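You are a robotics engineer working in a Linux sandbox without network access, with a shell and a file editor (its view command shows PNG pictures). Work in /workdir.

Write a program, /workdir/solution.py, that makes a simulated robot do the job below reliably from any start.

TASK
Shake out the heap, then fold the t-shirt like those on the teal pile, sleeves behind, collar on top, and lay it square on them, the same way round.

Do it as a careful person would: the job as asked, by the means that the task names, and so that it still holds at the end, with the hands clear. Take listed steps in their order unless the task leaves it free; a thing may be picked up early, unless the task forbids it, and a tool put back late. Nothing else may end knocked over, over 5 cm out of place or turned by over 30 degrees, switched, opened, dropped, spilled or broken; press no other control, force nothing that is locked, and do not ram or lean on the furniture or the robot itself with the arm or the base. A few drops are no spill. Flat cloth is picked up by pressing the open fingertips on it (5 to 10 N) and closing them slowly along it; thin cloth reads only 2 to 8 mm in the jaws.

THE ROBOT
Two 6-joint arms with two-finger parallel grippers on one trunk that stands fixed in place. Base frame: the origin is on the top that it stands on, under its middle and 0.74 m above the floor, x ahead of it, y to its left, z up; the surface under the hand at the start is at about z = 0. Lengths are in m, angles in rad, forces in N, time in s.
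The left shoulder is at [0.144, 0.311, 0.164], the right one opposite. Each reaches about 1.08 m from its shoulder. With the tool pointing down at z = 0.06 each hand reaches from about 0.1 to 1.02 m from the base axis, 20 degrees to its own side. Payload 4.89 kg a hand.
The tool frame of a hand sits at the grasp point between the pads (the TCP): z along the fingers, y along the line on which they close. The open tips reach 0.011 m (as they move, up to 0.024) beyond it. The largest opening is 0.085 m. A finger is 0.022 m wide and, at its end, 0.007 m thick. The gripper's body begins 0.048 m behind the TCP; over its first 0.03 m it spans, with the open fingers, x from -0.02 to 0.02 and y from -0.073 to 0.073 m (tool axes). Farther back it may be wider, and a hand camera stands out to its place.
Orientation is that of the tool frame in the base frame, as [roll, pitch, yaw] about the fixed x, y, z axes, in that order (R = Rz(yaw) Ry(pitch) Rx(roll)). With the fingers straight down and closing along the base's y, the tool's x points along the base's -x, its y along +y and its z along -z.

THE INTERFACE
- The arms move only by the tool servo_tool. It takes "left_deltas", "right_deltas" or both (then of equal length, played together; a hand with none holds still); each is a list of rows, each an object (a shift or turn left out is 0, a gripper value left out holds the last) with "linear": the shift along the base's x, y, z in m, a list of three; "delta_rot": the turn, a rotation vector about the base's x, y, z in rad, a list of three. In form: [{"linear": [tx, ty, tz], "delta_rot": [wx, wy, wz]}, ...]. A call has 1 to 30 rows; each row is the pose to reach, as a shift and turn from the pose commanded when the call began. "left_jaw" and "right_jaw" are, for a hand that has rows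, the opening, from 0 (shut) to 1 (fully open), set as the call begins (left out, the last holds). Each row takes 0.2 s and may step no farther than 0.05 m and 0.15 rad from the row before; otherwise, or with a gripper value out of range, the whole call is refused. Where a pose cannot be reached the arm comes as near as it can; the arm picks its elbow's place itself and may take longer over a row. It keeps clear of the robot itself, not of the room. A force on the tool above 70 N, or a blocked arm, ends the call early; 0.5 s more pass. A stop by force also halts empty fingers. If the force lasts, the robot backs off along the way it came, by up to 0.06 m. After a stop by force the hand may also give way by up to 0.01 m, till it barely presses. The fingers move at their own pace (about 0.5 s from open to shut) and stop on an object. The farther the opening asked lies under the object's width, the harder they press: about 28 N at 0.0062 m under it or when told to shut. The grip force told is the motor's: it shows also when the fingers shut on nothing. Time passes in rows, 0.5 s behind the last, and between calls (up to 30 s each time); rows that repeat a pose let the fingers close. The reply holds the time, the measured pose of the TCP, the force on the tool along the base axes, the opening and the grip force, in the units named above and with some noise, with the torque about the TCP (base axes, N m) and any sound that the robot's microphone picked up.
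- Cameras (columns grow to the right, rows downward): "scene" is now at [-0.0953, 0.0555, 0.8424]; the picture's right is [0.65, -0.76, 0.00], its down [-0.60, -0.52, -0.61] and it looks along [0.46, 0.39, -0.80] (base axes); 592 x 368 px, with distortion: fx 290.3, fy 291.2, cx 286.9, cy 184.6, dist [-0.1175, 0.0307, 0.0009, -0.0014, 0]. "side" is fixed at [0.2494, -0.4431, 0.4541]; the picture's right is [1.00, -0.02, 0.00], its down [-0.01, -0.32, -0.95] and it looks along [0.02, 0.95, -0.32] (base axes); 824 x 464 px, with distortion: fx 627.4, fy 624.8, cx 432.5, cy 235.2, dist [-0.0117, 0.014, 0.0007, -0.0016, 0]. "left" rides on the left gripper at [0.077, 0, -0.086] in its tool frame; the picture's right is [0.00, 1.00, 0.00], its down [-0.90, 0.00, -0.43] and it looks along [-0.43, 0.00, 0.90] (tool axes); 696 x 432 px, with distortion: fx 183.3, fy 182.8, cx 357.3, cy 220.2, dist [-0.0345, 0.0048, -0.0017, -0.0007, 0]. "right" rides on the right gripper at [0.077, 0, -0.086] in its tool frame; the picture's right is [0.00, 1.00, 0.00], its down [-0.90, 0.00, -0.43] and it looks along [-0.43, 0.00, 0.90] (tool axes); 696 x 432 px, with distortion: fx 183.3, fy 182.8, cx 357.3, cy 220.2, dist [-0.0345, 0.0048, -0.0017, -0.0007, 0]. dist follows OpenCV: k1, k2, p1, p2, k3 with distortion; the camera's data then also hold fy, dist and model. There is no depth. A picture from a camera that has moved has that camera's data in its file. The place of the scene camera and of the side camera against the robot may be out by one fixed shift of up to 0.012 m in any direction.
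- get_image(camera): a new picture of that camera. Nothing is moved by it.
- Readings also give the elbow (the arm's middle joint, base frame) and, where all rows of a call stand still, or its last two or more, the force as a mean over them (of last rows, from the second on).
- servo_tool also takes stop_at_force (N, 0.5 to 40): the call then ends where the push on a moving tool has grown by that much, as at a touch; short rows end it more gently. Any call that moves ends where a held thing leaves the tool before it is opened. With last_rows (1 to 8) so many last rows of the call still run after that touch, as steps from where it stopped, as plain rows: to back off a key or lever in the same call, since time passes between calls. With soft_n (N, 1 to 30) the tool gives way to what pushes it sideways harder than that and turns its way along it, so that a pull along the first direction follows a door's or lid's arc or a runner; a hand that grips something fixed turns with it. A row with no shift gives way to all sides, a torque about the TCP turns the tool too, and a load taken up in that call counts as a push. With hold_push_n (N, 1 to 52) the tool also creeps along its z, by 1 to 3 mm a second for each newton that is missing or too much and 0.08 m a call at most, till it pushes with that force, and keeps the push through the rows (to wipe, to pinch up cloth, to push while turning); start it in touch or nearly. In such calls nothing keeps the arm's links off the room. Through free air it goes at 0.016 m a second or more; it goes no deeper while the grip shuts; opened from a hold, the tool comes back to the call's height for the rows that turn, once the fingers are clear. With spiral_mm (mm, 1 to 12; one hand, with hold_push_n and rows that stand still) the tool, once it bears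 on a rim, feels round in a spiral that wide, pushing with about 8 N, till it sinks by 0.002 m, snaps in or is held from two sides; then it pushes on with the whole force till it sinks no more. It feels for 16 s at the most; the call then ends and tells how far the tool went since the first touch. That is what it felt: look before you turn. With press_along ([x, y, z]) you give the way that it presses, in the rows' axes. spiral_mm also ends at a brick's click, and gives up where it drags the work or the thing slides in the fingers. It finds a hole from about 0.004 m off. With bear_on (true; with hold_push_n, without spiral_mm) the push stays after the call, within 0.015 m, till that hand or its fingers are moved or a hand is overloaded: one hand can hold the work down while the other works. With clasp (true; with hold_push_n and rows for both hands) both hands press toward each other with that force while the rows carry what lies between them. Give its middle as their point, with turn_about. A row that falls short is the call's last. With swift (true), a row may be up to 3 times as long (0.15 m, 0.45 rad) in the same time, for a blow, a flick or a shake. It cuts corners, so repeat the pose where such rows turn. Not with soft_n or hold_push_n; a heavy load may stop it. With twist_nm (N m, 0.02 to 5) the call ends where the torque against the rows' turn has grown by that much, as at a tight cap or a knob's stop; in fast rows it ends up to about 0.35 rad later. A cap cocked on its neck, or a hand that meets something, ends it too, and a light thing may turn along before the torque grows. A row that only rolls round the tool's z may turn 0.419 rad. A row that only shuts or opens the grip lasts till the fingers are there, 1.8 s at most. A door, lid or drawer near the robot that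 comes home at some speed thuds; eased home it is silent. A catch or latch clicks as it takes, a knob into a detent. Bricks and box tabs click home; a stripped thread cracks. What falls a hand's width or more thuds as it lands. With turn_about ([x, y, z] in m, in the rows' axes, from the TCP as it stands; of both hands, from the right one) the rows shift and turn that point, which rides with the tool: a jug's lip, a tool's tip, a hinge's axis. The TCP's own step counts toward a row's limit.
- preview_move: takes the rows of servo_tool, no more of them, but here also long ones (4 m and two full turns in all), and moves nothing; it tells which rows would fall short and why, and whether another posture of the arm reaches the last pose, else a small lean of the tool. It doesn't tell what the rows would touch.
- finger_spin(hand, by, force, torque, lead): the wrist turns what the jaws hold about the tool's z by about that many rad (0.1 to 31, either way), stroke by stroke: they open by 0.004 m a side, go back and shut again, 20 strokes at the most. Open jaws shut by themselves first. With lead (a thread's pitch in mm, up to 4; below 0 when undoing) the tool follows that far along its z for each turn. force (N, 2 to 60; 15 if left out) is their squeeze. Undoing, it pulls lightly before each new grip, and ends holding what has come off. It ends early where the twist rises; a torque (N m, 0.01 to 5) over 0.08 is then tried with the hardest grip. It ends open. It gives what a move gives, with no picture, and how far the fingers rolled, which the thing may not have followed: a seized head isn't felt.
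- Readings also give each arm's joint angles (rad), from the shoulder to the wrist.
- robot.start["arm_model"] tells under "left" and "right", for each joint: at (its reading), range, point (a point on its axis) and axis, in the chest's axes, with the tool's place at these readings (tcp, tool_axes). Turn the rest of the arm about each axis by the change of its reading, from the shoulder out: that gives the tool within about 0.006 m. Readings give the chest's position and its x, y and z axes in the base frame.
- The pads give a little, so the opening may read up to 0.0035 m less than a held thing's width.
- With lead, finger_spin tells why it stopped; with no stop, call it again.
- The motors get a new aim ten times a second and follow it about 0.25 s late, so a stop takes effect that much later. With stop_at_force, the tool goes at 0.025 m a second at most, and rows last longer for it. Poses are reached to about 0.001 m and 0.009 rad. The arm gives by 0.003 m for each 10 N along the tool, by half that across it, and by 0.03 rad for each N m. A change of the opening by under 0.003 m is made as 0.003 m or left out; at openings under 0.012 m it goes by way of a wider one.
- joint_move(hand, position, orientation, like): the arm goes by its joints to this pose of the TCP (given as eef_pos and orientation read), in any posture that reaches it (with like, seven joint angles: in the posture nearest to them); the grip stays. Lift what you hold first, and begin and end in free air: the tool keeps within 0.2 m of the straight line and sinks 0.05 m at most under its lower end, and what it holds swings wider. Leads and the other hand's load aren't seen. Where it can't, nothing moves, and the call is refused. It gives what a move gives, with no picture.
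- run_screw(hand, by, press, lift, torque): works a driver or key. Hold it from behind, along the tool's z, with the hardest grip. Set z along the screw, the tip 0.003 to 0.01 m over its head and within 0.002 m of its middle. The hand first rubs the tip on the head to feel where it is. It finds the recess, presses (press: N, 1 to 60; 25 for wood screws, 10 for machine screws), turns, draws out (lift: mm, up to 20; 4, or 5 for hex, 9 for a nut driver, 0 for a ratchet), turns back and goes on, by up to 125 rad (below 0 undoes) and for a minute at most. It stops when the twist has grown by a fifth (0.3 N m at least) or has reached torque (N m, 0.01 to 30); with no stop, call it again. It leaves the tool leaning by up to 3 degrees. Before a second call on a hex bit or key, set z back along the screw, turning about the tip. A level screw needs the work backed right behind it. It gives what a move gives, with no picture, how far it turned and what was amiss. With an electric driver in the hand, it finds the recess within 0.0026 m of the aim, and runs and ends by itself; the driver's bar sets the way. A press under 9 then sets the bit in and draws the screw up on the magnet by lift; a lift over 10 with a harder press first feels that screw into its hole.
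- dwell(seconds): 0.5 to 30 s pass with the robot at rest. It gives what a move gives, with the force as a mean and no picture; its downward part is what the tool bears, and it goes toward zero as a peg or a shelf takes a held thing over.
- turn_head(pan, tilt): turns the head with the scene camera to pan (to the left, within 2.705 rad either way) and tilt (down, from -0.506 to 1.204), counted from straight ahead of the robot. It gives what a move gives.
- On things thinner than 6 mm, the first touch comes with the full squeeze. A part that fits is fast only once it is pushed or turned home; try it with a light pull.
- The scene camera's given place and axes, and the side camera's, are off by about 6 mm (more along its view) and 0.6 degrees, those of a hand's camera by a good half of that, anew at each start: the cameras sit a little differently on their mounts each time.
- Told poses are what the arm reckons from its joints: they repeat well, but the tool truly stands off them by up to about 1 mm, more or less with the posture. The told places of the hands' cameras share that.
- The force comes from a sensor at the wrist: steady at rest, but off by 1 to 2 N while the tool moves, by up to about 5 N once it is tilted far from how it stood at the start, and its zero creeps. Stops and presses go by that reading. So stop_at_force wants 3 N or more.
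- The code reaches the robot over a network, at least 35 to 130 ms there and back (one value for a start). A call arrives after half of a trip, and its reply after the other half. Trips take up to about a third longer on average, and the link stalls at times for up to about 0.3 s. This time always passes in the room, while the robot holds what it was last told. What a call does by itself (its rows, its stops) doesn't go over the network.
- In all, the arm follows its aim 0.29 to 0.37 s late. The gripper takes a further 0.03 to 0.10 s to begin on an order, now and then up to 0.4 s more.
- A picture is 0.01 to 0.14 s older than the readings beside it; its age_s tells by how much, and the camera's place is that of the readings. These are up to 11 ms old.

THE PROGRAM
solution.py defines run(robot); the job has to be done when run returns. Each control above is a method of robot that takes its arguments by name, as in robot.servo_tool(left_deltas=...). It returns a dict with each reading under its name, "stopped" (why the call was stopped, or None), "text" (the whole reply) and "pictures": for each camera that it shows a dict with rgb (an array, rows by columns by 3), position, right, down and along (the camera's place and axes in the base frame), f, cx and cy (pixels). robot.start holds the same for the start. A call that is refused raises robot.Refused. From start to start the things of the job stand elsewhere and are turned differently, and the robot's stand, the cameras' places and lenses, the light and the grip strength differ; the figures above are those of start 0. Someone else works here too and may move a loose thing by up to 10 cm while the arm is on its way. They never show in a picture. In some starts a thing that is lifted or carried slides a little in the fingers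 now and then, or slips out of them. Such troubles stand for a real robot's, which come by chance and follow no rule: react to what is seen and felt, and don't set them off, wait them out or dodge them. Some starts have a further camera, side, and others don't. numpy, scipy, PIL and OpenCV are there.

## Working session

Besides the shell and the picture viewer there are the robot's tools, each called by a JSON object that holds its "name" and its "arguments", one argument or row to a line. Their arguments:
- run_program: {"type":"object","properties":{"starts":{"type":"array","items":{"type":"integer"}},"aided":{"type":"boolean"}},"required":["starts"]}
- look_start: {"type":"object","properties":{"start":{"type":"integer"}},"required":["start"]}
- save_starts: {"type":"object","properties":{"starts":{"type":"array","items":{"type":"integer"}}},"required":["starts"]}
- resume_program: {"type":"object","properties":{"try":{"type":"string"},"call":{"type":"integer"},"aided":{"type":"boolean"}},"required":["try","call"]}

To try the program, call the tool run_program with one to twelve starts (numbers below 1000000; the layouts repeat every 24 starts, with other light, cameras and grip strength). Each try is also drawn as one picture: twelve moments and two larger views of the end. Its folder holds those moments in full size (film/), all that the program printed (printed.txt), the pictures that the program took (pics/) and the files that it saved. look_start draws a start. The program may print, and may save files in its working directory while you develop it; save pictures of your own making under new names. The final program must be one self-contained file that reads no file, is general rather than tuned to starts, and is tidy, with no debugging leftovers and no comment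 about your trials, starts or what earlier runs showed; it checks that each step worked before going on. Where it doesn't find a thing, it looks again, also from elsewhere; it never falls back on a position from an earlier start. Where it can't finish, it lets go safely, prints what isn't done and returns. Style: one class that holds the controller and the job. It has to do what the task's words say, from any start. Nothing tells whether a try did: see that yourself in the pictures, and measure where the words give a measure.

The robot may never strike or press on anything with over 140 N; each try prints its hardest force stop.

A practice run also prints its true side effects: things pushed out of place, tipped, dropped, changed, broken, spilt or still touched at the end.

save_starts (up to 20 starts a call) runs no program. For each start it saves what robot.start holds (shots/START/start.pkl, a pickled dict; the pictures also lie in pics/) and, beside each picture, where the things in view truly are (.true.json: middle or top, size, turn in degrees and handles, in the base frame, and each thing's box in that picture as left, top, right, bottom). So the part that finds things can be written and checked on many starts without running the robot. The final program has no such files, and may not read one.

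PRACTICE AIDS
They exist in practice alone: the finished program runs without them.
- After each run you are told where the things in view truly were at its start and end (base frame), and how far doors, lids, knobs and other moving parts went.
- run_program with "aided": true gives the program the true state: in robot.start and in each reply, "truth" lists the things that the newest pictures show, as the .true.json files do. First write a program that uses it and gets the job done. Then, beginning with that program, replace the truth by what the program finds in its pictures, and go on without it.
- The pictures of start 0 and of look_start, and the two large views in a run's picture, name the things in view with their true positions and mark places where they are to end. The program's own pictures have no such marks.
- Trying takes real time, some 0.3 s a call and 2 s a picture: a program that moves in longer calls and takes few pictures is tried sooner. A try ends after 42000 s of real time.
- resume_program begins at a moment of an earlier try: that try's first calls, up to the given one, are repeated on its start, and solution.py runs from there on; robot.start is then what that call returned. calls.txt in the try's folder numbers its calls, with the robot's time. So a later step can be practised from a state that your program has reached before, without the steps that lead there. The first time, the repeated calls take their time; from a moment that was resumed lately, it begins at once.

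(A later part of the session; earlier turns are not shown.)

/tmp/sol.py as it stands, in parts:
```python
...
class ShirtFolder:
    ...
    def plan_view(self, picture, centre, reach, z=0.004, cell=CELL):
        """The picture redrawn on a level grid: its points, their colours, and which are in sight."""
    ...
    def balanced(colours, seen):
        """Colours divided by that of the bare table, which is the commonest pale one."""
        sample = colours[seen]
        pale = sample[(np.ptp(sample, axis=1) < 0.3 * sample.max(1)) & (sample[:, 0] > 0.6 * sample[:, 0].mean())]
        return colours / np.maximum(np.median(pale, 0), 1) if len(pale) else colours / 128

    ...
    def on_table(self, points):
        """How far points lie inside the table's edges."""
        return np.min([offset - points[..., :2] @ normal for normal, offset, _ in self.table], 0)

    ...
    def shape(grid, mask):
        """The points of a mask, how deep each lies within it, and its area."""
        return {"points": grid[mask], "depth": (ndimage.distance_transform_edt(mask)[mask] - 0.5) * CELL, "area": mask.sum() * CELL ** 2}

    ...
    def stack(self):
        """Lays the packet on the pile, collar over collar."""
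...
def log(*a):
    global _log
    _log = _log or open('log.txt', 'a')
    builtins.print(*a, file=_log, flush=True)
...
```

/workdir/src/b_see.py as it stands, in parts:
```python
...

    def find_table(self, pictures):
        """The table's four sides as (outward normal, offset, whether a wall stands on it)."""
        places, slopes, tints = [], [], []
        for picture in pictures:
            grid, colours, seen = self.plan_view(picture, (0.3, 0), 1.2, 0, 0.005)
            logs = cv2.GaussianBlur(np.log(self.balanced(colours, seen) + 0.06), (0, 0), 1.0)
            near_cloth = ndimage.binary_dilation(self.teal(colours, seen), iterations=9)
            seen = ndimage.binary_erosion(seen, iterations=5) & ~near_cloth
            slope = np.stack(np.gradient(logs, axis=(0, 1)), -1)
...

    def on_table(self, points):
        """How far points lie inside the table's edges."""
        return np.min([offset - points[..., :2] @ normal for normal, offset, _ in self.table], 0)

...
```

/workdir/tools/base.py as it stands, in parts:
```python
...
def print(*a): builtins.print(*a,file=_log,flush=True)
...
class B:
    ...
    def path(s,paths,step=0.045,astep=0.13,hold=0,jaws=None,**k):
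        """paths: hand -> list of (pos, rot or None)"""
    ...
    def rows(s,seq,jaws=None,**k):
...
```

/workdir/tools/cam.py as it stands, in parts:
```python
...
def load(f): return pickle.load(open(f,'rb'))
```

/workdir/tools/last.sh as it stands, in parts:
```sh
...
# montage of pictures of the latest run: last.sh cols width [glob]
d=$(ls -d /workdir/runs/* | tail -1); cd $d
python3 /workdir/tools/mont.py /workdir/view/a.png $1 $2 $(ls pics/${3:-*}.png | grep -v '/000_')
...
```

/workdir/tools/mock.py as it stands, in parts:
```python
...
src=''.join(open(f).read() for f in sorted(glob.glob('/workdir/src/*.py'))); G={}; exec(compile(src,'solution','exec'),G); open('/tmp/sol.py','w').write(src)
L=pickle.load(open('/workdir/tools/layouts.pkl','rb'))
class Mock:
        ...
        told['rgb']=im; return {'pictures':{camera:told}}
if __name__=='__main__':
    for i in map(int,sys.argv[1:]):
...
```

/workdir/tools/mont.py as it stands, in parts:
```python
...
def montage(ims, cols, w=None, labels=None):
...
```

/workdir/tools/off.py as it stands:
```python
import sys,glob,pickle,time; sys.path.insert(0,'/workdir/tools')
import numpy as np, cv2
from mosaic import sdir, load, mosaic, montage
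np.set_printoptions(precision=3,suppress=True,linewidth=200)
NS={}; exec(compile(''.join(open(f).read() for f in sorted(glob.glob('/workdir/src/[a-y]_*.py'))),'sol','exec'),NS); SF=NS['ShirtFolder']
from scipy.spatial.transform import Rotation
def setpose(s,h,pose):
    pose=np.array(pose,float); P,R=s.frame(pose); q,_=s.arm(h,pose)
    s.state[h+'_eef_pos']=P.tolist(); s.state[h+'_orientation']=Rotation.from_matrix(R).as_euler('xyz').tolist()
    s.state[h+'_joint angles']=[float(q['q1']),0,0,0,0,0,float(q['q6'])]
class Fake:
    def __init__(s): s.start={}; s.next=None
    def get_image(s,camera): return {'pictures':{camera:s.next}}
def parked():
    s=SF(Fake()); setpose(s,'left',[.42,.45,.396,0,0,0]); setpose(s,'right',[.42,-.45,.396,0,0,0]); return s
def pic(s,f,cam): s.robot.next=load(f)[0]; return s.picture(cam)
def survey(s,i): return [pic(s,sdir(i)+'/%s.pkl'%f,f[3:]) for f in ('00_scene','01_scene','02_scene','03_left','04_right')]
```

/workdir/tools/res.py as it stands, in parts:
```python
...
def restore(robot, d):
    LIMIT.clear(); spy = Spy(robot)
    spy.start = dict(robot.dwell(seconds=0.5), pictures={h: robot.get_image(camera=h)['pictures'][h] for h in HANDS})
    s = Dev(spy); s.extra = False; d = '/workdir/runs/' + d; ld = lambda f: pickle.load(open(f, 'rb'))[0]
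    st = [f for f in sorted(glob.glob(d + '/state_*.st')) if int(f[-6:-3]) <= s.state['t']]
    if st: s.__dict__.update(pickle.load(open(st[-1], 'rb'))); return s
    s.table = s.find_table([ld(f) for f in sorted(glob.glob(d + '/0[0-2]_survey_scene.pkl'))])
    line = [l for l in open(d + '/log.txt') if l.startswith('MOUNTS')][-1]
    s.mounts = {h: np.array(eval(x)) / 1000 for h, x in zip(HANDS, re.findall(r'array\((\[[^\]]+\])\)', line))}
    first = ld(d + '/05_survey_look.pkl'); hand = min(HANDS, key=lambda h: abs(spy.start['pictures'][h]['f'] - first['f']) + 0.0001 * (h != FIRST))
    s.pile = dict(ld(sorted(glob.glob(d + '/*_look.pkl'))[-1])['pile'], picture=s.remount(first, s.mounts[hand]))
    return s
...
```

View /workdir/view/a.png

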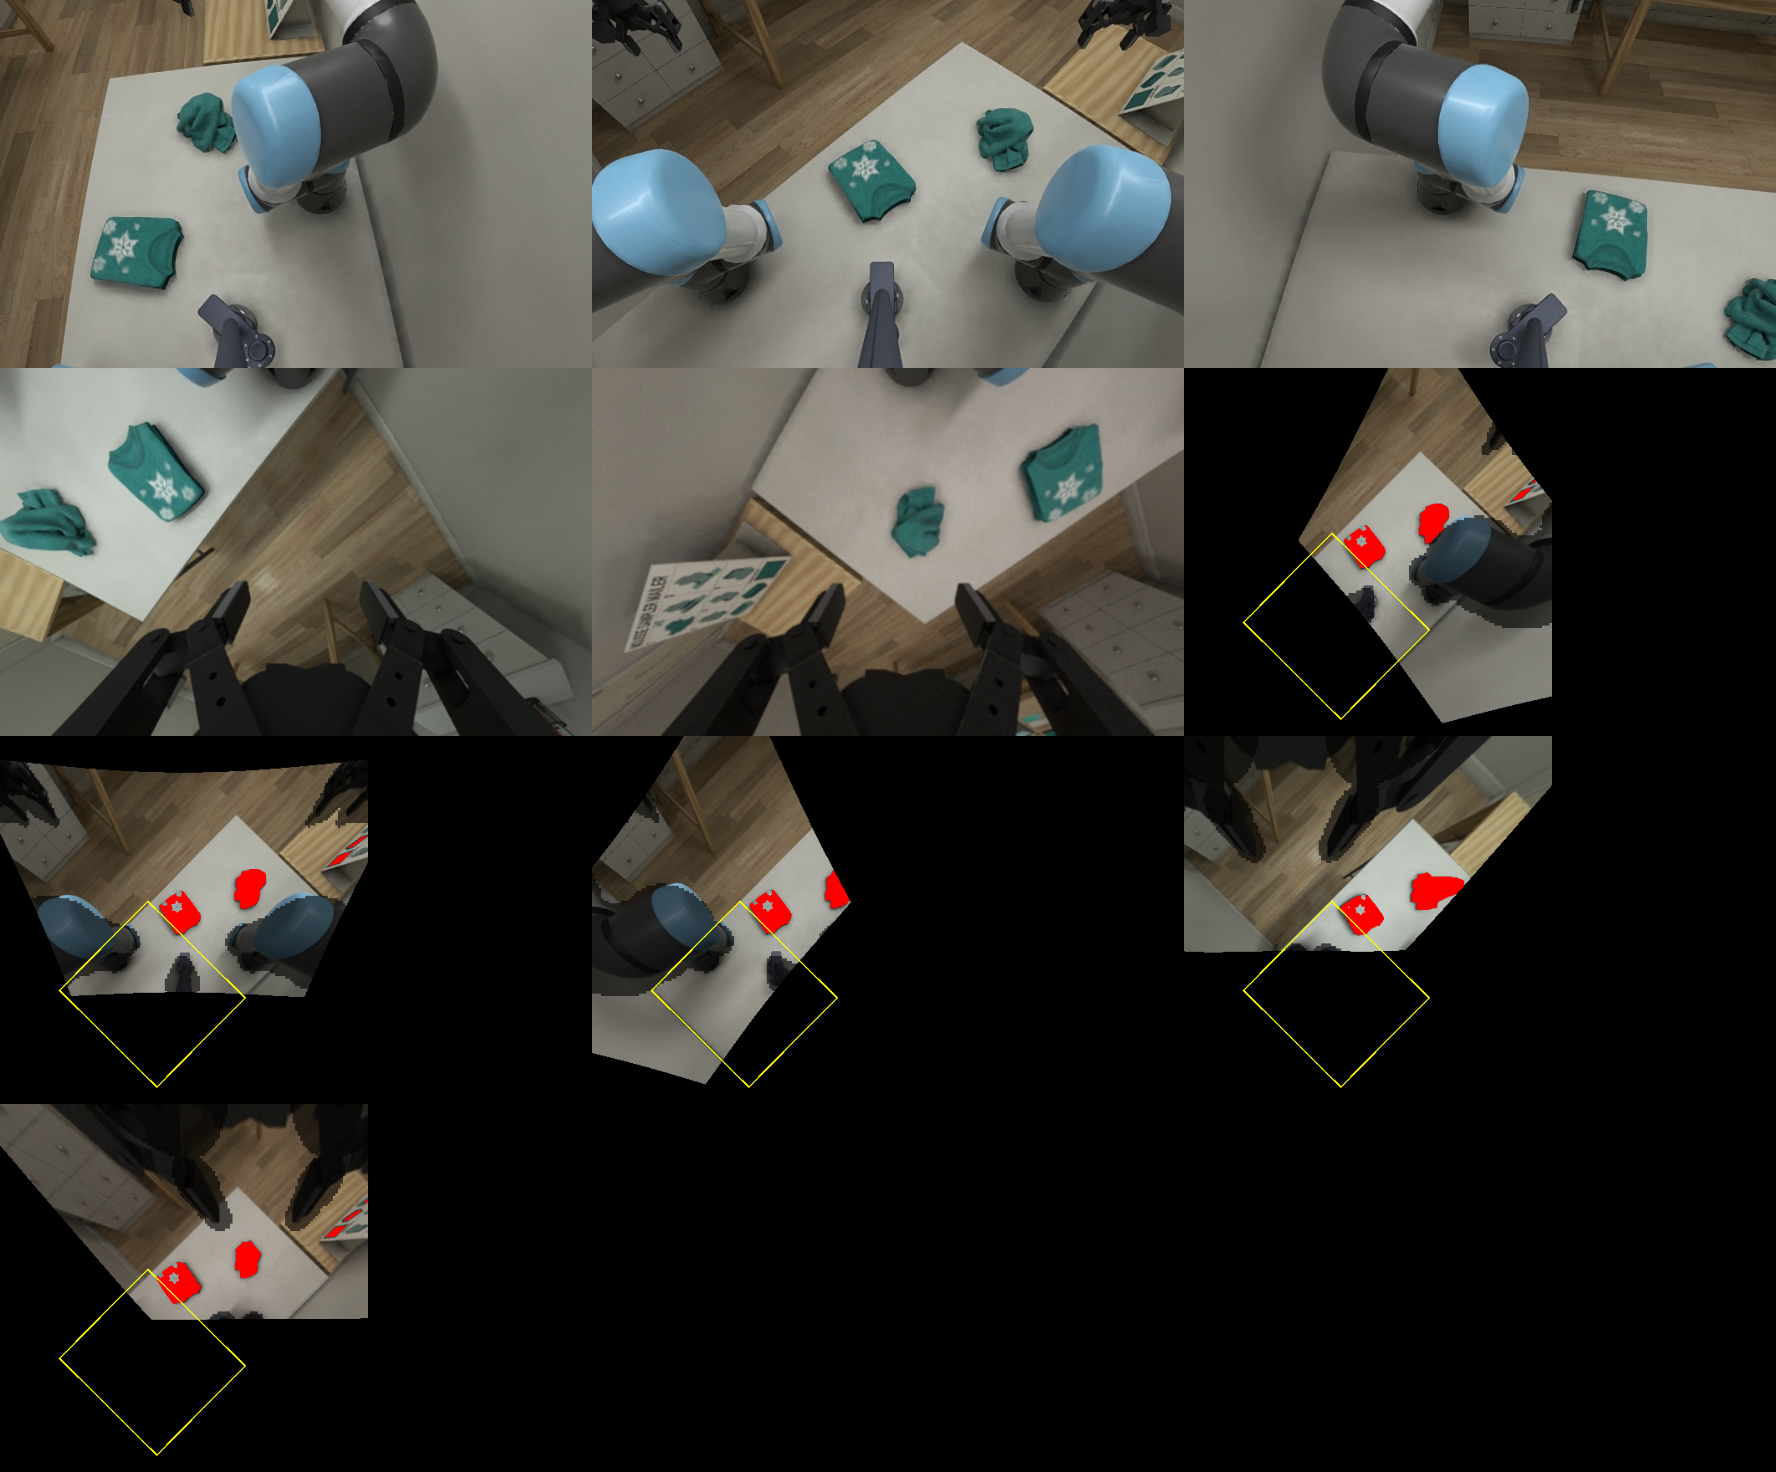

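```bash
cd /workdir && ls runs/*/00_survey_scene.pkl | wc -l; ls -d runs/*/00_scene.pkl | wc -l; cat > tools/tab.py <<'E'
"""edge strengths of all stored surveys"""
from off import *
import re,textwrap,os
L=pickle.load(open('/workdir/tools/layouts.pkl','rb'))
src=open('/workdir/src/b_see.py').read(); i=src.index('    def find_table'); j=src.index('    def on_table'); G=dict(NS); G['REC']=REC={}
code=textwrap.dedent(src[i:j]); code=re.sub(r'(\n +)(peaks = )',r'\1REC[k]=strength.copy()\1\2',code); exec(code,G)
def surveys():
    for d in sorted(glob.glob('/workdir/runs/*')):
        fs=sorted(glob.glob(d+'/0[0-2]_survey_scene.pkl')) or sorted(glob.glob(d+'/0[0-2]_scene.pkl'))
        if len(fs)==3: yield d,fs
if __name__=='__main__':
  out={}
  for n,(d,fs) in enumerate(surveys()):
    if n%2!=int(sys.argv[1]): continue
    s=parked(); P=[load(f)[0] for f in fs]
    if 'screens' not in P[0]: P=[pic(s,f,'scene') for f in fs]
    T=G['find_table'](s,P); out[os.path.basename(d)]=(T,dict(REC))
  pickle.dump(out,open('/tmp/tab%s.pkl'%sys.argv[1],'wb'))
E
export OMP_NUM_THREADS=1 OPENBLAS_NUM_THREADS=1; time (tools/py tools/tab.py 0 & tools/py tools/tab.py 1; wait)
cat > tools/tab2.py <<'E'
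from off import *
L=pickle.load(open('/workdir/tools/layouts.pkl','rb')); R={**pickle.load(open('/tmp/tab0.pkl','rb')),**pickle.load(open('/tmp/tab1.pkl','rb'))}; rows=[]
for d,(T,S) in sorted(R.items()):
    l=int(d.split('start')[1])%24
    for k,(n,o,w) in enumerate(T):
        tn,to,tw=max(L[l]['table'],key=lambda x:x[0]@n); st=S[k]; x=0.05+0.005*np.arange(len(st))
        true=st[abs(x-to)<0.03].max(); inner=st*(x<to-0.04); rows.append((inner.max()/max(0.2,0.45*st.max()),true/max(0.2,0.45*st.max()),d,l,n.round(2),round(o,3),round(to,3),'true %.2f false %.2f at %.2f max %.2f'%(true,inner.max(),x[inner.argmax()],st.max())))
        if abs(o-to)>0.025 or w!=tw or abs(np.cross(n,tn))>0.03: print('OFF',rows[-1][2:],w,tw,'%.3f'%np.cross(n,tn))
print(len(R))
for r in sorted(rows,key=lambda r:-r[0])[:14]: print('%.2f %.2f'%r[:2],*r[2:])
print()
for r in sorted(rows,key=lambda r:r[1])[:14]: print('%.2f %.2f'%r[:2],*r[2:])
E
tools/py tools/tab2.py 2>&1 | grep -v Deprec
```

```text
167
26
  if abs(o-to)>0.025 or w!=tw or abs(np.cross(n,tn))>0.03: print('OFF',rows[-1][2:],w,tw,'%.3f'%np.cross(n,tn))
OFF ('005_start21', 21, array([0., 1.]), np.float64(0.085), np.float64(1.0), 'true 0.24 false 0.22 at 0.09 max 0.24') True True 0.000
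OFF ('005_start21', 21, array([-1.,  0.]), np.float64(1.0), np.float64(0.225), 'true 0.08 false 0.10 at 0.07 max 0.10') True True 0.000
OFF ('021_start17', 17, array([-0.02, -1.  ]), np.float64(0.595), np.float64(0.985), 'true 0.20 false 0.22 at 0.60 max 0.22') True True 0.000
OFF ('022_start17', 17, array([-0.02, -1.  ]), np.float64(0.595), np.float64(0.985), 'true 0.21 false 0.22 at 0.60 max 0.22') True True 0.000
OFF ('023_start17', 17, array([-0.02, -1.  ]), np.float64(0.595), np.float64(0.985), 'true 0.21 false 0.22 at 0.60 max 0.22') True True 0.000
OFF ('023_start2', 2, array([-0.01, -1.  ]), np.float64(0.585), np.float64(0.975), 'true 0.21 false 0.22 at 0.59 max 0.24') True True 0.000
OFF ('024_start17', 17, array([-0.02, -1.  ]), np.float64(0.595), np.float64(0.985), 'true 0.20 false 0.22 at 0.60 max 0.22') True True 0.000
OFF ('024_start2', 2, array([-0.01, -1.  ]), np.float64(0.585), np.float64(0.975), 'true 0.21 false 0.22 at 0.59 max 0.23') True True 0.000
OFF ('025_start2', 2, array([-0.01, -1.  ]), np.float64(0.585), np.float64(0.975), 'true 0.21 false 0.21 at 0.59 max 0.25') True True 0.000
OFF ('026_start1013', 5, array([0.7 , 0.71]), np.float64(0.495), np.float64(0.425), 'true 0.09 false 0.07 at 0.24 max 0.42') False False -0.013
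OFF ('026_start1013', 5, array([-0.71,  0.7 ]), np.float64(0.66), np.float64(0.615), 'true 0.30 false 0.15 at 0.09 max 0.42') True True -0.013
OFF ('026_start1013', 5, array([-0.7 , -0.71]), np.float64(0.365), np.float64(0.39), 'true 0.85 false 0.51 at 0.35 max 0.85') True True -0.013
OFF ('026_start1017', 9, array([0.01, 1.  ]), np.float64(0.965), np.float64(0.995), 'true 0.27 false 0.17 at 0.95 max 0.27') True True 0.017
OFF ('026_start1017', 9, array([-0.01, -1.  ]), np.float64(0.555), np.float64(0.52), 'true 0.54 false 0.07 at 0.06 max 0.61') False False 0.017
OFF ('026_start1025', 17, array([ 0., -1.]), np.float64(1.015), np.float64(0.985), 'true 0.23 false 0.16 at 0.61 max 0.33') True True -0.022
OFF ('027_start1034', 2, array([ 0., -1.]), np.float64(0.59), np.float64(0.975), 'true 0.26 false 0.20 at 0.59 max 0.27') True True -0.013
OFF ('027_start1042', 10, array([ 0., -1.]), np.float64(0.965), np.float64(0.995), 'true 0.21 false 0.14 at 0.95 max 0.23') True True 0.000
OFF ('027_start1048', 16, array([-0.,  1.]), np.float64(1.0), np.float64(0.96), 'true 0.18 false 0.09 at 0.84 max 0.24') True True 0.000
OFF ('034_start1054', 22, array([-0.01,  1.  ]), np.float64(1.045), np.float64(1.0), 'true 0.07 false 0.13 at 0.09 max 0.25') True True -0.004
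OFF ('034_start1056', 0, array([-0.,  1.]), np.float64(0.515), np.float64(0.49), 'true 0.58 false 0.07 at 0.07 max 0.58') False False 0.000
OFF ('034_start1059', 3, array([-0.01,  1.  ]), np.float64(0.965), np.float64(1.005), 'true 0.31 false 0.24 at 0.96 max 0.31') True True 0.004
OFF ('034_start1063', 7, array([-0., -1.]), np.float64(0.97), np.float64(1.0), 'true 0.33 false 0.12 at 0.96 max 0.33') True True 0.000
OFF ('034_start1065', 9, array([-0., -1.]), np.float64(0.545), np.float64(0.52), 'true 0.71 false 0.09 at 0.45 max 0.71') False False 0.009
OFF ('034_start1067', 11, array([1.  , 0.01]), np.float64(0.705), np.float64(0.73), 'true 0.43 false 0.06 at 0.12 max 0.43') True True -0.004
OFF ('034_start1068', 12, array([-0., -1.]), np.float64(0.97), np.float64(1.015), 'true 0.32 false 0.33 at 0.97 max 0.33') True True 0.004
OFF ('034_start1075', 19, array([1., 0.]), np.float64(0.69), np.float64(0.665), 'true 0.47 false 0.20 at 0.12 max 0.66') True True 0.000
OFF ('038_start1089', 9, array([-0., -1.]), np.float64(0.545), np.float64(0.52), 'true 0.72 false 0.10 at 0.45 max 0.72') False False 0.009
OFF ('038_start1092', 12, array([ 0.01, -1.  ]), np.float64(0.97), np.float64(1.015), 'true 0.27 false 0.36 at 0.97 max 0.36') True True -0.004
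OFF ('039_start1104', 0, array([-0., -1.]), np.float64(1.05), np.float64(1.02), 'true 0.15 false 0.09 at 0.34 max 0.23') True True 0.004
OFF ('039_start1113', 9, array([1., 0.]), np.float64(0.605), np.float64(0.58), 'true 0.59 false 0.11 at 0.12 max 0.59') False False 0.000
OFF ('039_start1113', 9, array([-0.,  1.]), np.float64(1.025), np.float64(0.995), 'true 0.22 false 0.08 at 0.07 max 0.22') True True 0.000
OFF ('039_start1113', 9, array([ 0., -1.]), np.float64(0.545), np.float64(0.52), 'true 0.37 false 0.06 at 0.13 max 0.37') False False 0.000
OFF ('039_start1127', 23, array([0., 1.]), np.float64(0.95), np.float64(0.98), 'true 0.24 false 0.14 at 0.94 max 0.26') True True 0.017
OFF ('040_start1144', 16, array([-0.,  1.]), np.float64(0.985), np.float64(0.96), 'true 0.20 false 0.09 at 0.65 max 0.25') True True 0.000
OFF ('041_start1152', 0, array([ 0.01, -1.  ]), np.float64(1.055), np.float64(1.02), 'true 0.16 false 0.12 at 0.92 max 0.21') True True -0.009
OFF ('041_start1158', 6, array([-0.01, -1.  ]), np.float64(1.035), np.float64(1.0), 'true 0.16 false 0.14 at 0.63 max 0.27') True True 0.022
OFF ('041_start1161', 9, array([1., 0.]), np.float64(0.605), np.float64(0.58), 'true 0.64 false 0.10 at 0.12 max 0.64') False False 0.004
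OFF ('041_start1162', 10, array([-0.01, -1.  ]), np.float64(0.97), np.float64(0.995), 'true 0.31 false 0.13 at 0.55 max 0.31') True True 0.017
OFF ('041_start1166', 14, array([-0., -1.]), np.float64(1.055), np.float64(1.0), 'true 0.06 false 0.08 at 0.60 max 0.22') True True -0.004
OFF ('042_start1159', 7, array([-0., -1.]), np.float64(0.965), np.float64(1.0), 'true 0.23 false 0.14 at 0.57 max 0.23') True True 0.004
OFF ('042_start1163', 11, array([1., 0.]), np.float64(0.705), np.float64(0.73), 'true 0.31 false 0.09 at 0.33 max 0.31') True True 0.000
OFF ('042_start1164', 12, array([-0.,  1.]), np.float64(0.53), np.float64(0.555), 'true 0.60 false 0.08 at 0.51 max 0.60') False False 0.000
OFF ('042_start1164', 12, array([ 0., -1.]), np.float64(0.59), np.float64(1.015), 'true 0.21 false 0.22 at 0.59 max 0.22') True True 0.000
OFF ('042_start1165', 13, array([-0.,  1.]), np.float64(1.0), np.float64(0.965), 'true 0.18 false 0.09 at 0.46 max 0.18') True True -0.004
OFF ('042_start1168', 16, array([-0.,  1.]), np.float64(0.985), np.float64(0.96), 'true 0.36 false 0.09 at 0.87 max 0.36') True True 0.000
OFF ('043_start1179', 3, array([0., 1.]), np.float64(0.97), np.float64(1.005), 'true 0.21 false 0.13 at 0.96 max 0.27') True True 0.013
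OFF ('043_start1181', 5, array([ 0.71, -0.7 ]), np.float64(0.14), np.float64(0.885), 'true 0.40 false 0.26 at 0.14 max 0.40') True False -0.009
OFF ('043_start1182', 6, array([-0., -1.]), np.float64(1.04), np.float64(1.0), 'true 0.14 false 0.13 at 0.91 max 0.29') True True 0.013
OFF ('043_start1185', 9, array([-0.01, -1.  ]), np.float64(0.55), np.float64(0.52), 'true 0.63 false 0.07 at 0.12 max 0.63') False False 0.013
OFF ('043_start1189', 13, array([0., 1.]), np.float64(1.005), np.float64(0.965), 'true 0.20 false 0.07 at 0.15 max 0.33') True True 0.000
OFF ('043_start1190', 14, array([-0., -1.]), np.float64(1.04), np.float64(1.0), 'true 0.09 false 0.07 at 0.92 max 0.21') True True -0.009
OFF ('043_start1192', 16, array([-0.02,  1.  ]), np.float64(0.995), np.float64(0.96), 'true 0.20 false 0.07 at 0.08 max 0.21') True True -0.017
OFF ('043_start1197', 21, array([-0.01,  1.  ]), np.float64(1.03), np.float64(1.0), 'true 0.25 false 0.17 at 0.09 max 0.25') True True -0.013
192
1.79 1.34 038_start1092 12 [ 0.01 -1.  ] 0.97 1.015 true 0.27 false 0.36 at 0.97 max 0.36
1.65 1.60 034_start1068 12 [-0. -1.] 0.97 1.015 true 0.32 false 0.33 at 0.97 max 0.33
1.35 2.22 026_start1013 5 [-0.7  -0.71] 0.365 0.39 true 0.85 false 0.51 at 0.35 max 0.85
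1.31 2.02 043_start1181 5 [ 0.71 -0.7 ] 0.14 0.885 true 0.40 false 0.26 at 0.14 max 0.40
1.22 1.57 034_start1059 3 [-0.01  1.  ] 0.965 1.005 true 0.31 false 0.24 at 0.96 max 0.31
1.11 1.07 023_start2 2 [-0.01 -1.  ] 0.585 0.975 true 0.21 false 0.22 at 0.59 max 0.24
1.10 1.05 024_start2 2 [-0.01 -1.  ] 0.585 0.975 true 0.21 false 0.22 at 0.59 max 0.23
1.10 0.98 021_start17 17 [-0.02 -1.  ] 0.595 0.985 true 0.20 false 0.22 at 0.60 max 0.22
1.10 0.98 024_start17 17 [-0.02 -1.  ] 0.595 0.985 true 0.20 false 0.22 at 0.60 max 0.22
1.09 1.22 005_start21 21 [0. 1.] 0.085 1.0 true 0.24 false 0.22 at 0.09 max 0.24
1.09 1.04 042_start1164 12 [ 0. -1.] 0.59 1.015 true 0.21 false 0.22 at 0.59 max 0.22
1.09 1.06 022_start17 17 [-0.02 -1.  ] 0.595 0.985 true 0.21 false 0.22 at 0.60 max 0.22
1.08 1.06 023_start17 17 [-0.02 -1.  ] 0.595 0.985 true 0.21 false 0.22 at 0.60 max 0.22
1.05 1.03 025_start2 2 [-0.01 -1.  ] 0.585 0.975 true 0.21 false 0.21 at 0.59 max 0.25

0.61 0.20 007_start22 22 [-0.  1.] 1.0 1.0 true 0.04 false 0.12 at 0.09 max 0.12
0.56 0.29 025_start6 6 [ 0.01 -1.  ] 1.0 1.0 true 0.06 false 0.11 at 0.34 max 0.18
0.67 0.30 038_start1094 14 [-0. -1.] 1.0 1.0 true 0.06 false 0.13 at 0.62 max 0.13
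0.65 0.30 025_start22 22 [-0.  1.] 1.0 1.0 true 0.06 false 0.13 at 0.09 max 0.13
0.42 0.31 041_start1166 14 [-0. -1.] 1.055 1.0 true 0.06 false 0.08 at 0.60 max 0.22
0.63 0.32 021_start22 22 [-0.  1.] 1.0 1.0 true 0.06 false 0.13 at 0.09 max 0.13
0.87 0.34 026_start1029 21 [-0.01  1.  ] 1.0 1.0 true 0.07 false 0.17 at 0.09 max 0.18
0.63 0.35 034_start1054 22 [-0.01  1.  ] 1.045 1.0 true 0.07 false 0.13 at 0.09 max 0.25
0.97 0.39 007_start21 21 [0. 1.] 1.0 1.0 true 0.08 false 0.19 at 0.09 max 0.19
0.67 0.40 042_start1174 22 [-0.  1.] 1.0 1.0 true 0.08 false 0.13 at 0.09 max 0.19
0.48 0.41 005_start21 21 [-1.  0.] 1.0 0.225 true 0.08 false 0.10 at 0.07 max 0.10
0.90 0.43 025_start21 21 [0. 1.] 1.0 1.0 true 0.09 false 0.18 at 0.09 max 0.18
0.37 0.46 026_start1013 5 [0.7  0.71] 0.495 0.425 true 0.09 false 0.07 at 0.24 max 0.42
0.37 0.46 043_start1190 14 [-0. -1.] 1.04 1.0 true 0.09 false 0.07 at 0.92 max 0.21
real	1m6.895s
user	2m7.613s
sys	0m2.092s
```

```bash
cd /workdir && cat >> tools/tab2.py <<'E'
print('near sides')
import re
for r in sorted([r for r in rows if r[6]<0.94],key=lambda r:float(r[7].split()[1]))[:25]: print('%.2f %.2f'%r[:2],*r[2:])
print('false')
for r in sorted([r for r in rows if r[6]-float(r[7].split()[5])>0.08],key=lambda r:-float(r[7].split()[3]))[:40]: print('%.2f %.2f'%r[:2],*r[2:])
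E
tools/py tools/tab2.py 2>&1 | sed -n '/near sides/,$p'
```

```text
near sides
0.48 0.41 005_start21 21 [-1.  0.] 1.0 0.225 true 0.08 false 0.10 at 0.07 max 0.10
0.37 0.46 026_start1013 5 [0.7  0.71] 0.495 0.425 true 0.09 false 0.07 at 0.24 max 0.42
0.87 1.11 025_start15 15 [ 0.71 -0.7 ] 0.885 0.885 true 0.22 false 0.17 at 0.28 max 0.22
0.90 1.14 007_start15 15 [ 0.71 -0.7 ] 0.885 0.885 true 0.23 false 0.18 at 0.12 max 0.23
0.34 1.25 039_start1107 3 [ 1. -0.] 0.605 0.59 true 0.25 false 0.07 at 0.45 max 0.40
0.70 1.25 041_start1156 4 [-0. -1.] 0.67 0.67 true 0.25 false 0.14 at 0.38 max 0.25
0.61 1.32 024_start4 4 [ 0. -1.] 0.67 0.67 true 0.26 false 0.12 at 0.40 max 0.26
0.50 1.38 038_start1084 4 [-0.01 -1.  ] 0.69 0.67 true 0.28 false 0.10 at 0.41 max 0.28
0.68 1.10 043_start1181 5 [0.7  0.71] 0.44 0.425 true 0.28 false 0.17 at 0.24 max 0.56
0.61 1.47 006_start4 4 [-0. -1.] 0.67 0.67 true 0.29 false 0.12 at 0.40 max 0.29
0.65 1.44 022_start4 4 [ 0. -1.] 0.67 0.67 true 0.29 false 0.13 at 0.40 max 0.29
0.65 1.44 023_start4 4 [ 0. -1.] 0.67 0.67 true 0.29 false 0.13 at 0.40 max 0.29
0.72 1.43 026_start1013 5 [ 0.71 -0.7 ] 0.86 0.885 true 0.29 false 0.14 at 0.23 max 0.29
0.43 1.50 026_start1012 4 [ 0.01 -1.  ] 0.675 0.67 true 0.30 false 0.09 at 0.09 max 0.30
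0.77 1.50 026_start1013 5 [-0.71  0.7 ] 0.66 0.615 true 0.30 false 0.15 at 0.09 max 0.42
0.67 1.55 034_start1060 4 [-0. -1.] 0.675 0.67 true 0.31 false 0.13 at 0.41 max 0.31
0.45 1.54 042_start1163 11 [1. 0.] 0.705 0.73 true 0.31 false 0.09 at 0.33 max 0.31
0.46 1.81 025_start15 15 [0.7  0.71] 0.45 0.45 true 0.36 false 0.09 at 0.33 max 0.36
0.39 1.82 039_start1112 8 [ 1.   -0.01] 0.67 0.67 true 0.36 false 0.08 at 0.62 max 0.39
0.60 1.84 007_start15 15 [0.7  0.71] 0.45 0.45 true 0.37 false 0.12 at 0.23 max 0.37
0.29 1.84 039_start1113 9 [ 0. -1.] 0.545 0.52 true 0.37 false 0.06 at 0.13 max 0.37
0.51 1.57 026_start1016 8 [1. 0.] 0.68 0.67 true 0.38 false 0.12 at 0.12 max 0.54
0.64 1.64 034_start1056 0 [1. 0.] 0.68 0.68 true 0.38 false 0.15 at 0.12 max 0.52
0.45 2.00 026_start1028 20 [1.   0.01] 0.725 0.725 true 0.40 false 0.09 at 0.12 max 0.44
0.58 2.01 039_start1110 6 [ 1.   -0.01] 0.675 0.68 true 0.40 false 0.12 at 0.12 max 0.43
false
0.96 2.22 038_start1094 14 [-1.  0.] 0.145 0.14 true 0.60 false 0.26 at 0.05 max 0.60
1.31 2.02 043_start1181 5 [ 0.71 -0.7 ] 0.14 0.885 true 0.40 false 0.26 at 0.14 max 0.40
0.76 2.22 034_start1071 15 [ 0.7  -0.71] 0.885 0.885 true 0.72 false 0.25 at 0.12 max 0.72
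0.75 2.22 042_start1167 15 [ 0.71 -0.7 ] 0.885 0.885 true 0.73 false 0.25 at 0.12 max 0.73
0.81 2.22 007_start14 14 [-1.    0.01] 0.14 0.14 true 0.65 false 0.24 at 0.05 max 0.65
0.82 2.22 026_start1008 0 [-1. -0.] 0.14 0.135 true 0.65 false 0.24 at 0.05 max 0.65
0.69 2.22 040_start1133 5 [ 0.71 -0.7 ] 0.875 0.885 true 0.76 false 0.24 at 0.28 max 0.76
0.66 2.22 027_start1047 15 [ 0.71 -0.7 ] 0.89 0.885 true 0.77 false 0.23 at 0.12 max 0.77
0.68 2.22 038_start1085 5 [ 0.71 -0.7 ] 0.9 0.885 true 0.74 false 0.23 at 0.31 max 0.74
1.09 1.22 005_start21 21 [0. 1.] 0.085 1.0 true 0.24 false 0.22 at 0.09 max 0.24
1.10 0.98 021_start17 17 [-0.02 -1.  ] 0.595 0.985 true 0.20 false 0.22 at 0.60 max 0.22
1.09 1.06 022_start17 17 [-0.02 -1.  ] 0.595 0.985 true 0.21 false 0.22 at 0.60 max 0.22
1.08 1.06 023_start17 17 [-0.02 -1.  ] 0.595 0.985 true 0.21 false 0.22 at 0.60 max 0.22
1.11 1.07 023_start2 2 [-0.01 -1.  ] 0.585 0.975 true 0.21 false 0.22 at 0.59 max 0.24
1.10 0.98 024_start17 17 [-0.02 -1.  ] 0.595 0.985 true 0.20 false 0.22 at 0.60 max 0.22
1.10 1.05 024_start2 2 [-0.01 -1.  ] 0.585 0.975 true 0.21 false 0.22 at 0.59 max 0.23
0.69 2.22 027_start1037 5 [ 0.72 -0.7 ] 0.89 0.885 true 0.73 false 0.22 at 0.28 max 0.73
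0.80 1.56 027_start1038 6 [1. 0.] 0.69 0.68 true 0.44 false 0.22 at 0.12 max 0.62
0.92 2.18 039_start1122 18 [1. 0.] 0.685 0.68 true 0.52 false 0.22 at 0.12 max 0.52
0.82 1.95 040_start1146 18 [ 1.   -0.01] 0.685 0.68 true 0.52 false 0.22 at 0.12 max 0.59
0.81 1.88 041_start1152 0 [1.   0.01] 0.69 0.68 true 0.51 false 0.22 at 0.12 max 0.60
0.92 2.22 041_start1153 1 [1. 0.] 0.685 0.69 true 0.52 false 0.22 at 0.12 max 0.52
1.09 1.04 042_start1164 12 [ 0. -1.] 0.59 1.015 true 0.21 false 0.22 at 0.59 max 0.22
0.82 1.84 043_start1182 6 [1. 0.] 0.695 0.68 true 0.49 false 0.22 at 0.12 max 0.59
0.62 2.22 021_start5 5 [ 0.7  -0.71] 0.88 0.885 true 0.75 false 0.21 at 0.13 max 0.75
0.60 2.22 022_start5 5 [ 0.7  -0.71] 0.88 0.885 true 0.76 false 0.21 at 0.13 max 0.76
0.60 2.22 023_start5 5 [ 0.7  -0.71] 0.88 0.885 true 0.76 false 0.21 at 0.13 max 0.76
1.05 1.03 025_start2 2 [-0.01 -1.  ] 0.585 0.975 true 0.21 false 0.21 at 0.59 max 0.25
0.63 2.22 038_start1095 15 [ 0.7  -0.71] 0.885 0.885 true 0.73 false 0.21 at 0.12 max 0.73
0.85 2.22 039_start1104 0 [-1.  0.] 0.14 0.135 true 0.54 false 0.21 at 0.05 max 0.54
0.89 2.05 040_start1134 6 [1.   0.02] 0.675 0.68 true 0.49 false 0.21 at 0.12 max 0.53
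0.82 2.22 043_start1195 19 [-1.   -0.01] 0.14 0.15 true 0.56 false 0.21 at 0.05 max 0.56
0.80 2.22 006_start6 6 [-1.   -0.01] 0.145 0.145 true 0.55 false 0.20 at 0.05 max 0.55
0.78 2.22 007_start19 19 [-1.  0.] 0.15 0.15 true 0.57 false 0.20 at 0.05 max 0.57
0.68 2.22 025_start14 14 [-1.    0.01] 0.14 0.14 true 0.65 false 0.20 at 0.05 max 0.65
0.81 2.22 025_start6 6 [-1.   -0.01] 0.145 0.145 true 0.56 false 0.20 at 0.05 max 0.56
1.01 1.30 027_start1034 2 [ 0. -1.] 0.59 0.975 true 0.26 false 0.20 at 0.59 max 0.27
0.66 1.57 034_start1075 19 [1. 0.] 0.69 0.665 true 0.47 false 0.20 at 0.12 max 0.66
0.77 2.22 038_start1081 1 [-1.    0.01] 0.155 0.135 true 0.59 false 0.20 at 0.05 max 0.59
0.71 2.22 040_start1128 0 [-1. -0.] 0.135 0.135 true 0.62 false 0.20 at 0.05 max 0.62
```

```bash
cd /workdir && cat > tools/tab3.py <<'E'
from tab import *
R={**pickle.load(open('/tmp/tab0.pkl','rb')),**pickle.load(open('/tmp/tab1.pkl','rb'))}; D={os.path.basename(d):fs for d,fs in surveys()}; ims=[];lab=[]
for d in sys.argv[1:]:
    s=parked(); P=[load(f)[0] for f in D[d]]
    if 'screens' not in P[0]: P=[pic(s,f,'scene') for f in D[d]]
    T,S=R[d]; s.table=T; acc=0;n=0;sl=0
    for p in P:
        g,c,seen=s.plan_view(p,(0.3,0),1.2,0,0.005); b=s.balanced(c,seen); logs=cv2.GaussianBlur(np.log(b+0.06),(0,0),1.0)
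        seen=NS['ndimage'].binary_erosion(seen,iterations=5); slope=np.stack(np.gradient(logs,axis=(0,1)),-1); slope=(slope/(np.linalg.norm(slope,axis=(-1,-2),keepdims=True)+0.01)).mean(-2)
        acc=acc+b*seen[...,None]; n=n+seen; sl=sl+slope*seen[...,None]
    n=np.maximum(n,1)[...,None]; im=np.clip(acc/n*150,0,255)[...,::-1].copy(); im[(abs(s.on_table(g))<0.003)&(np.indices(n.shape[:2]).sum(0)%12<3)]=(0,255,255)
    e=np.clip(128+220*np.dstack([sl@T[0][0]/n[...,0],sl@T[1][0]/n[...,0],0*n]),0,255)
    for x in (im,e): ims.append(cv2.resize(x[::-1,::-1][60:420].astype('u1'),None,fx=1,fy=1)); lab.append(d)
cv2.imwrite('/workdir/view/a.png',montage(ims,4,480,lab))
E
tools/py tools/tab3.py 043_start1181 026_start1013 025_start15 041_start1156 042_start1164 041_start1153 038_start1094 039_start1107
```

```text
(no output)
```

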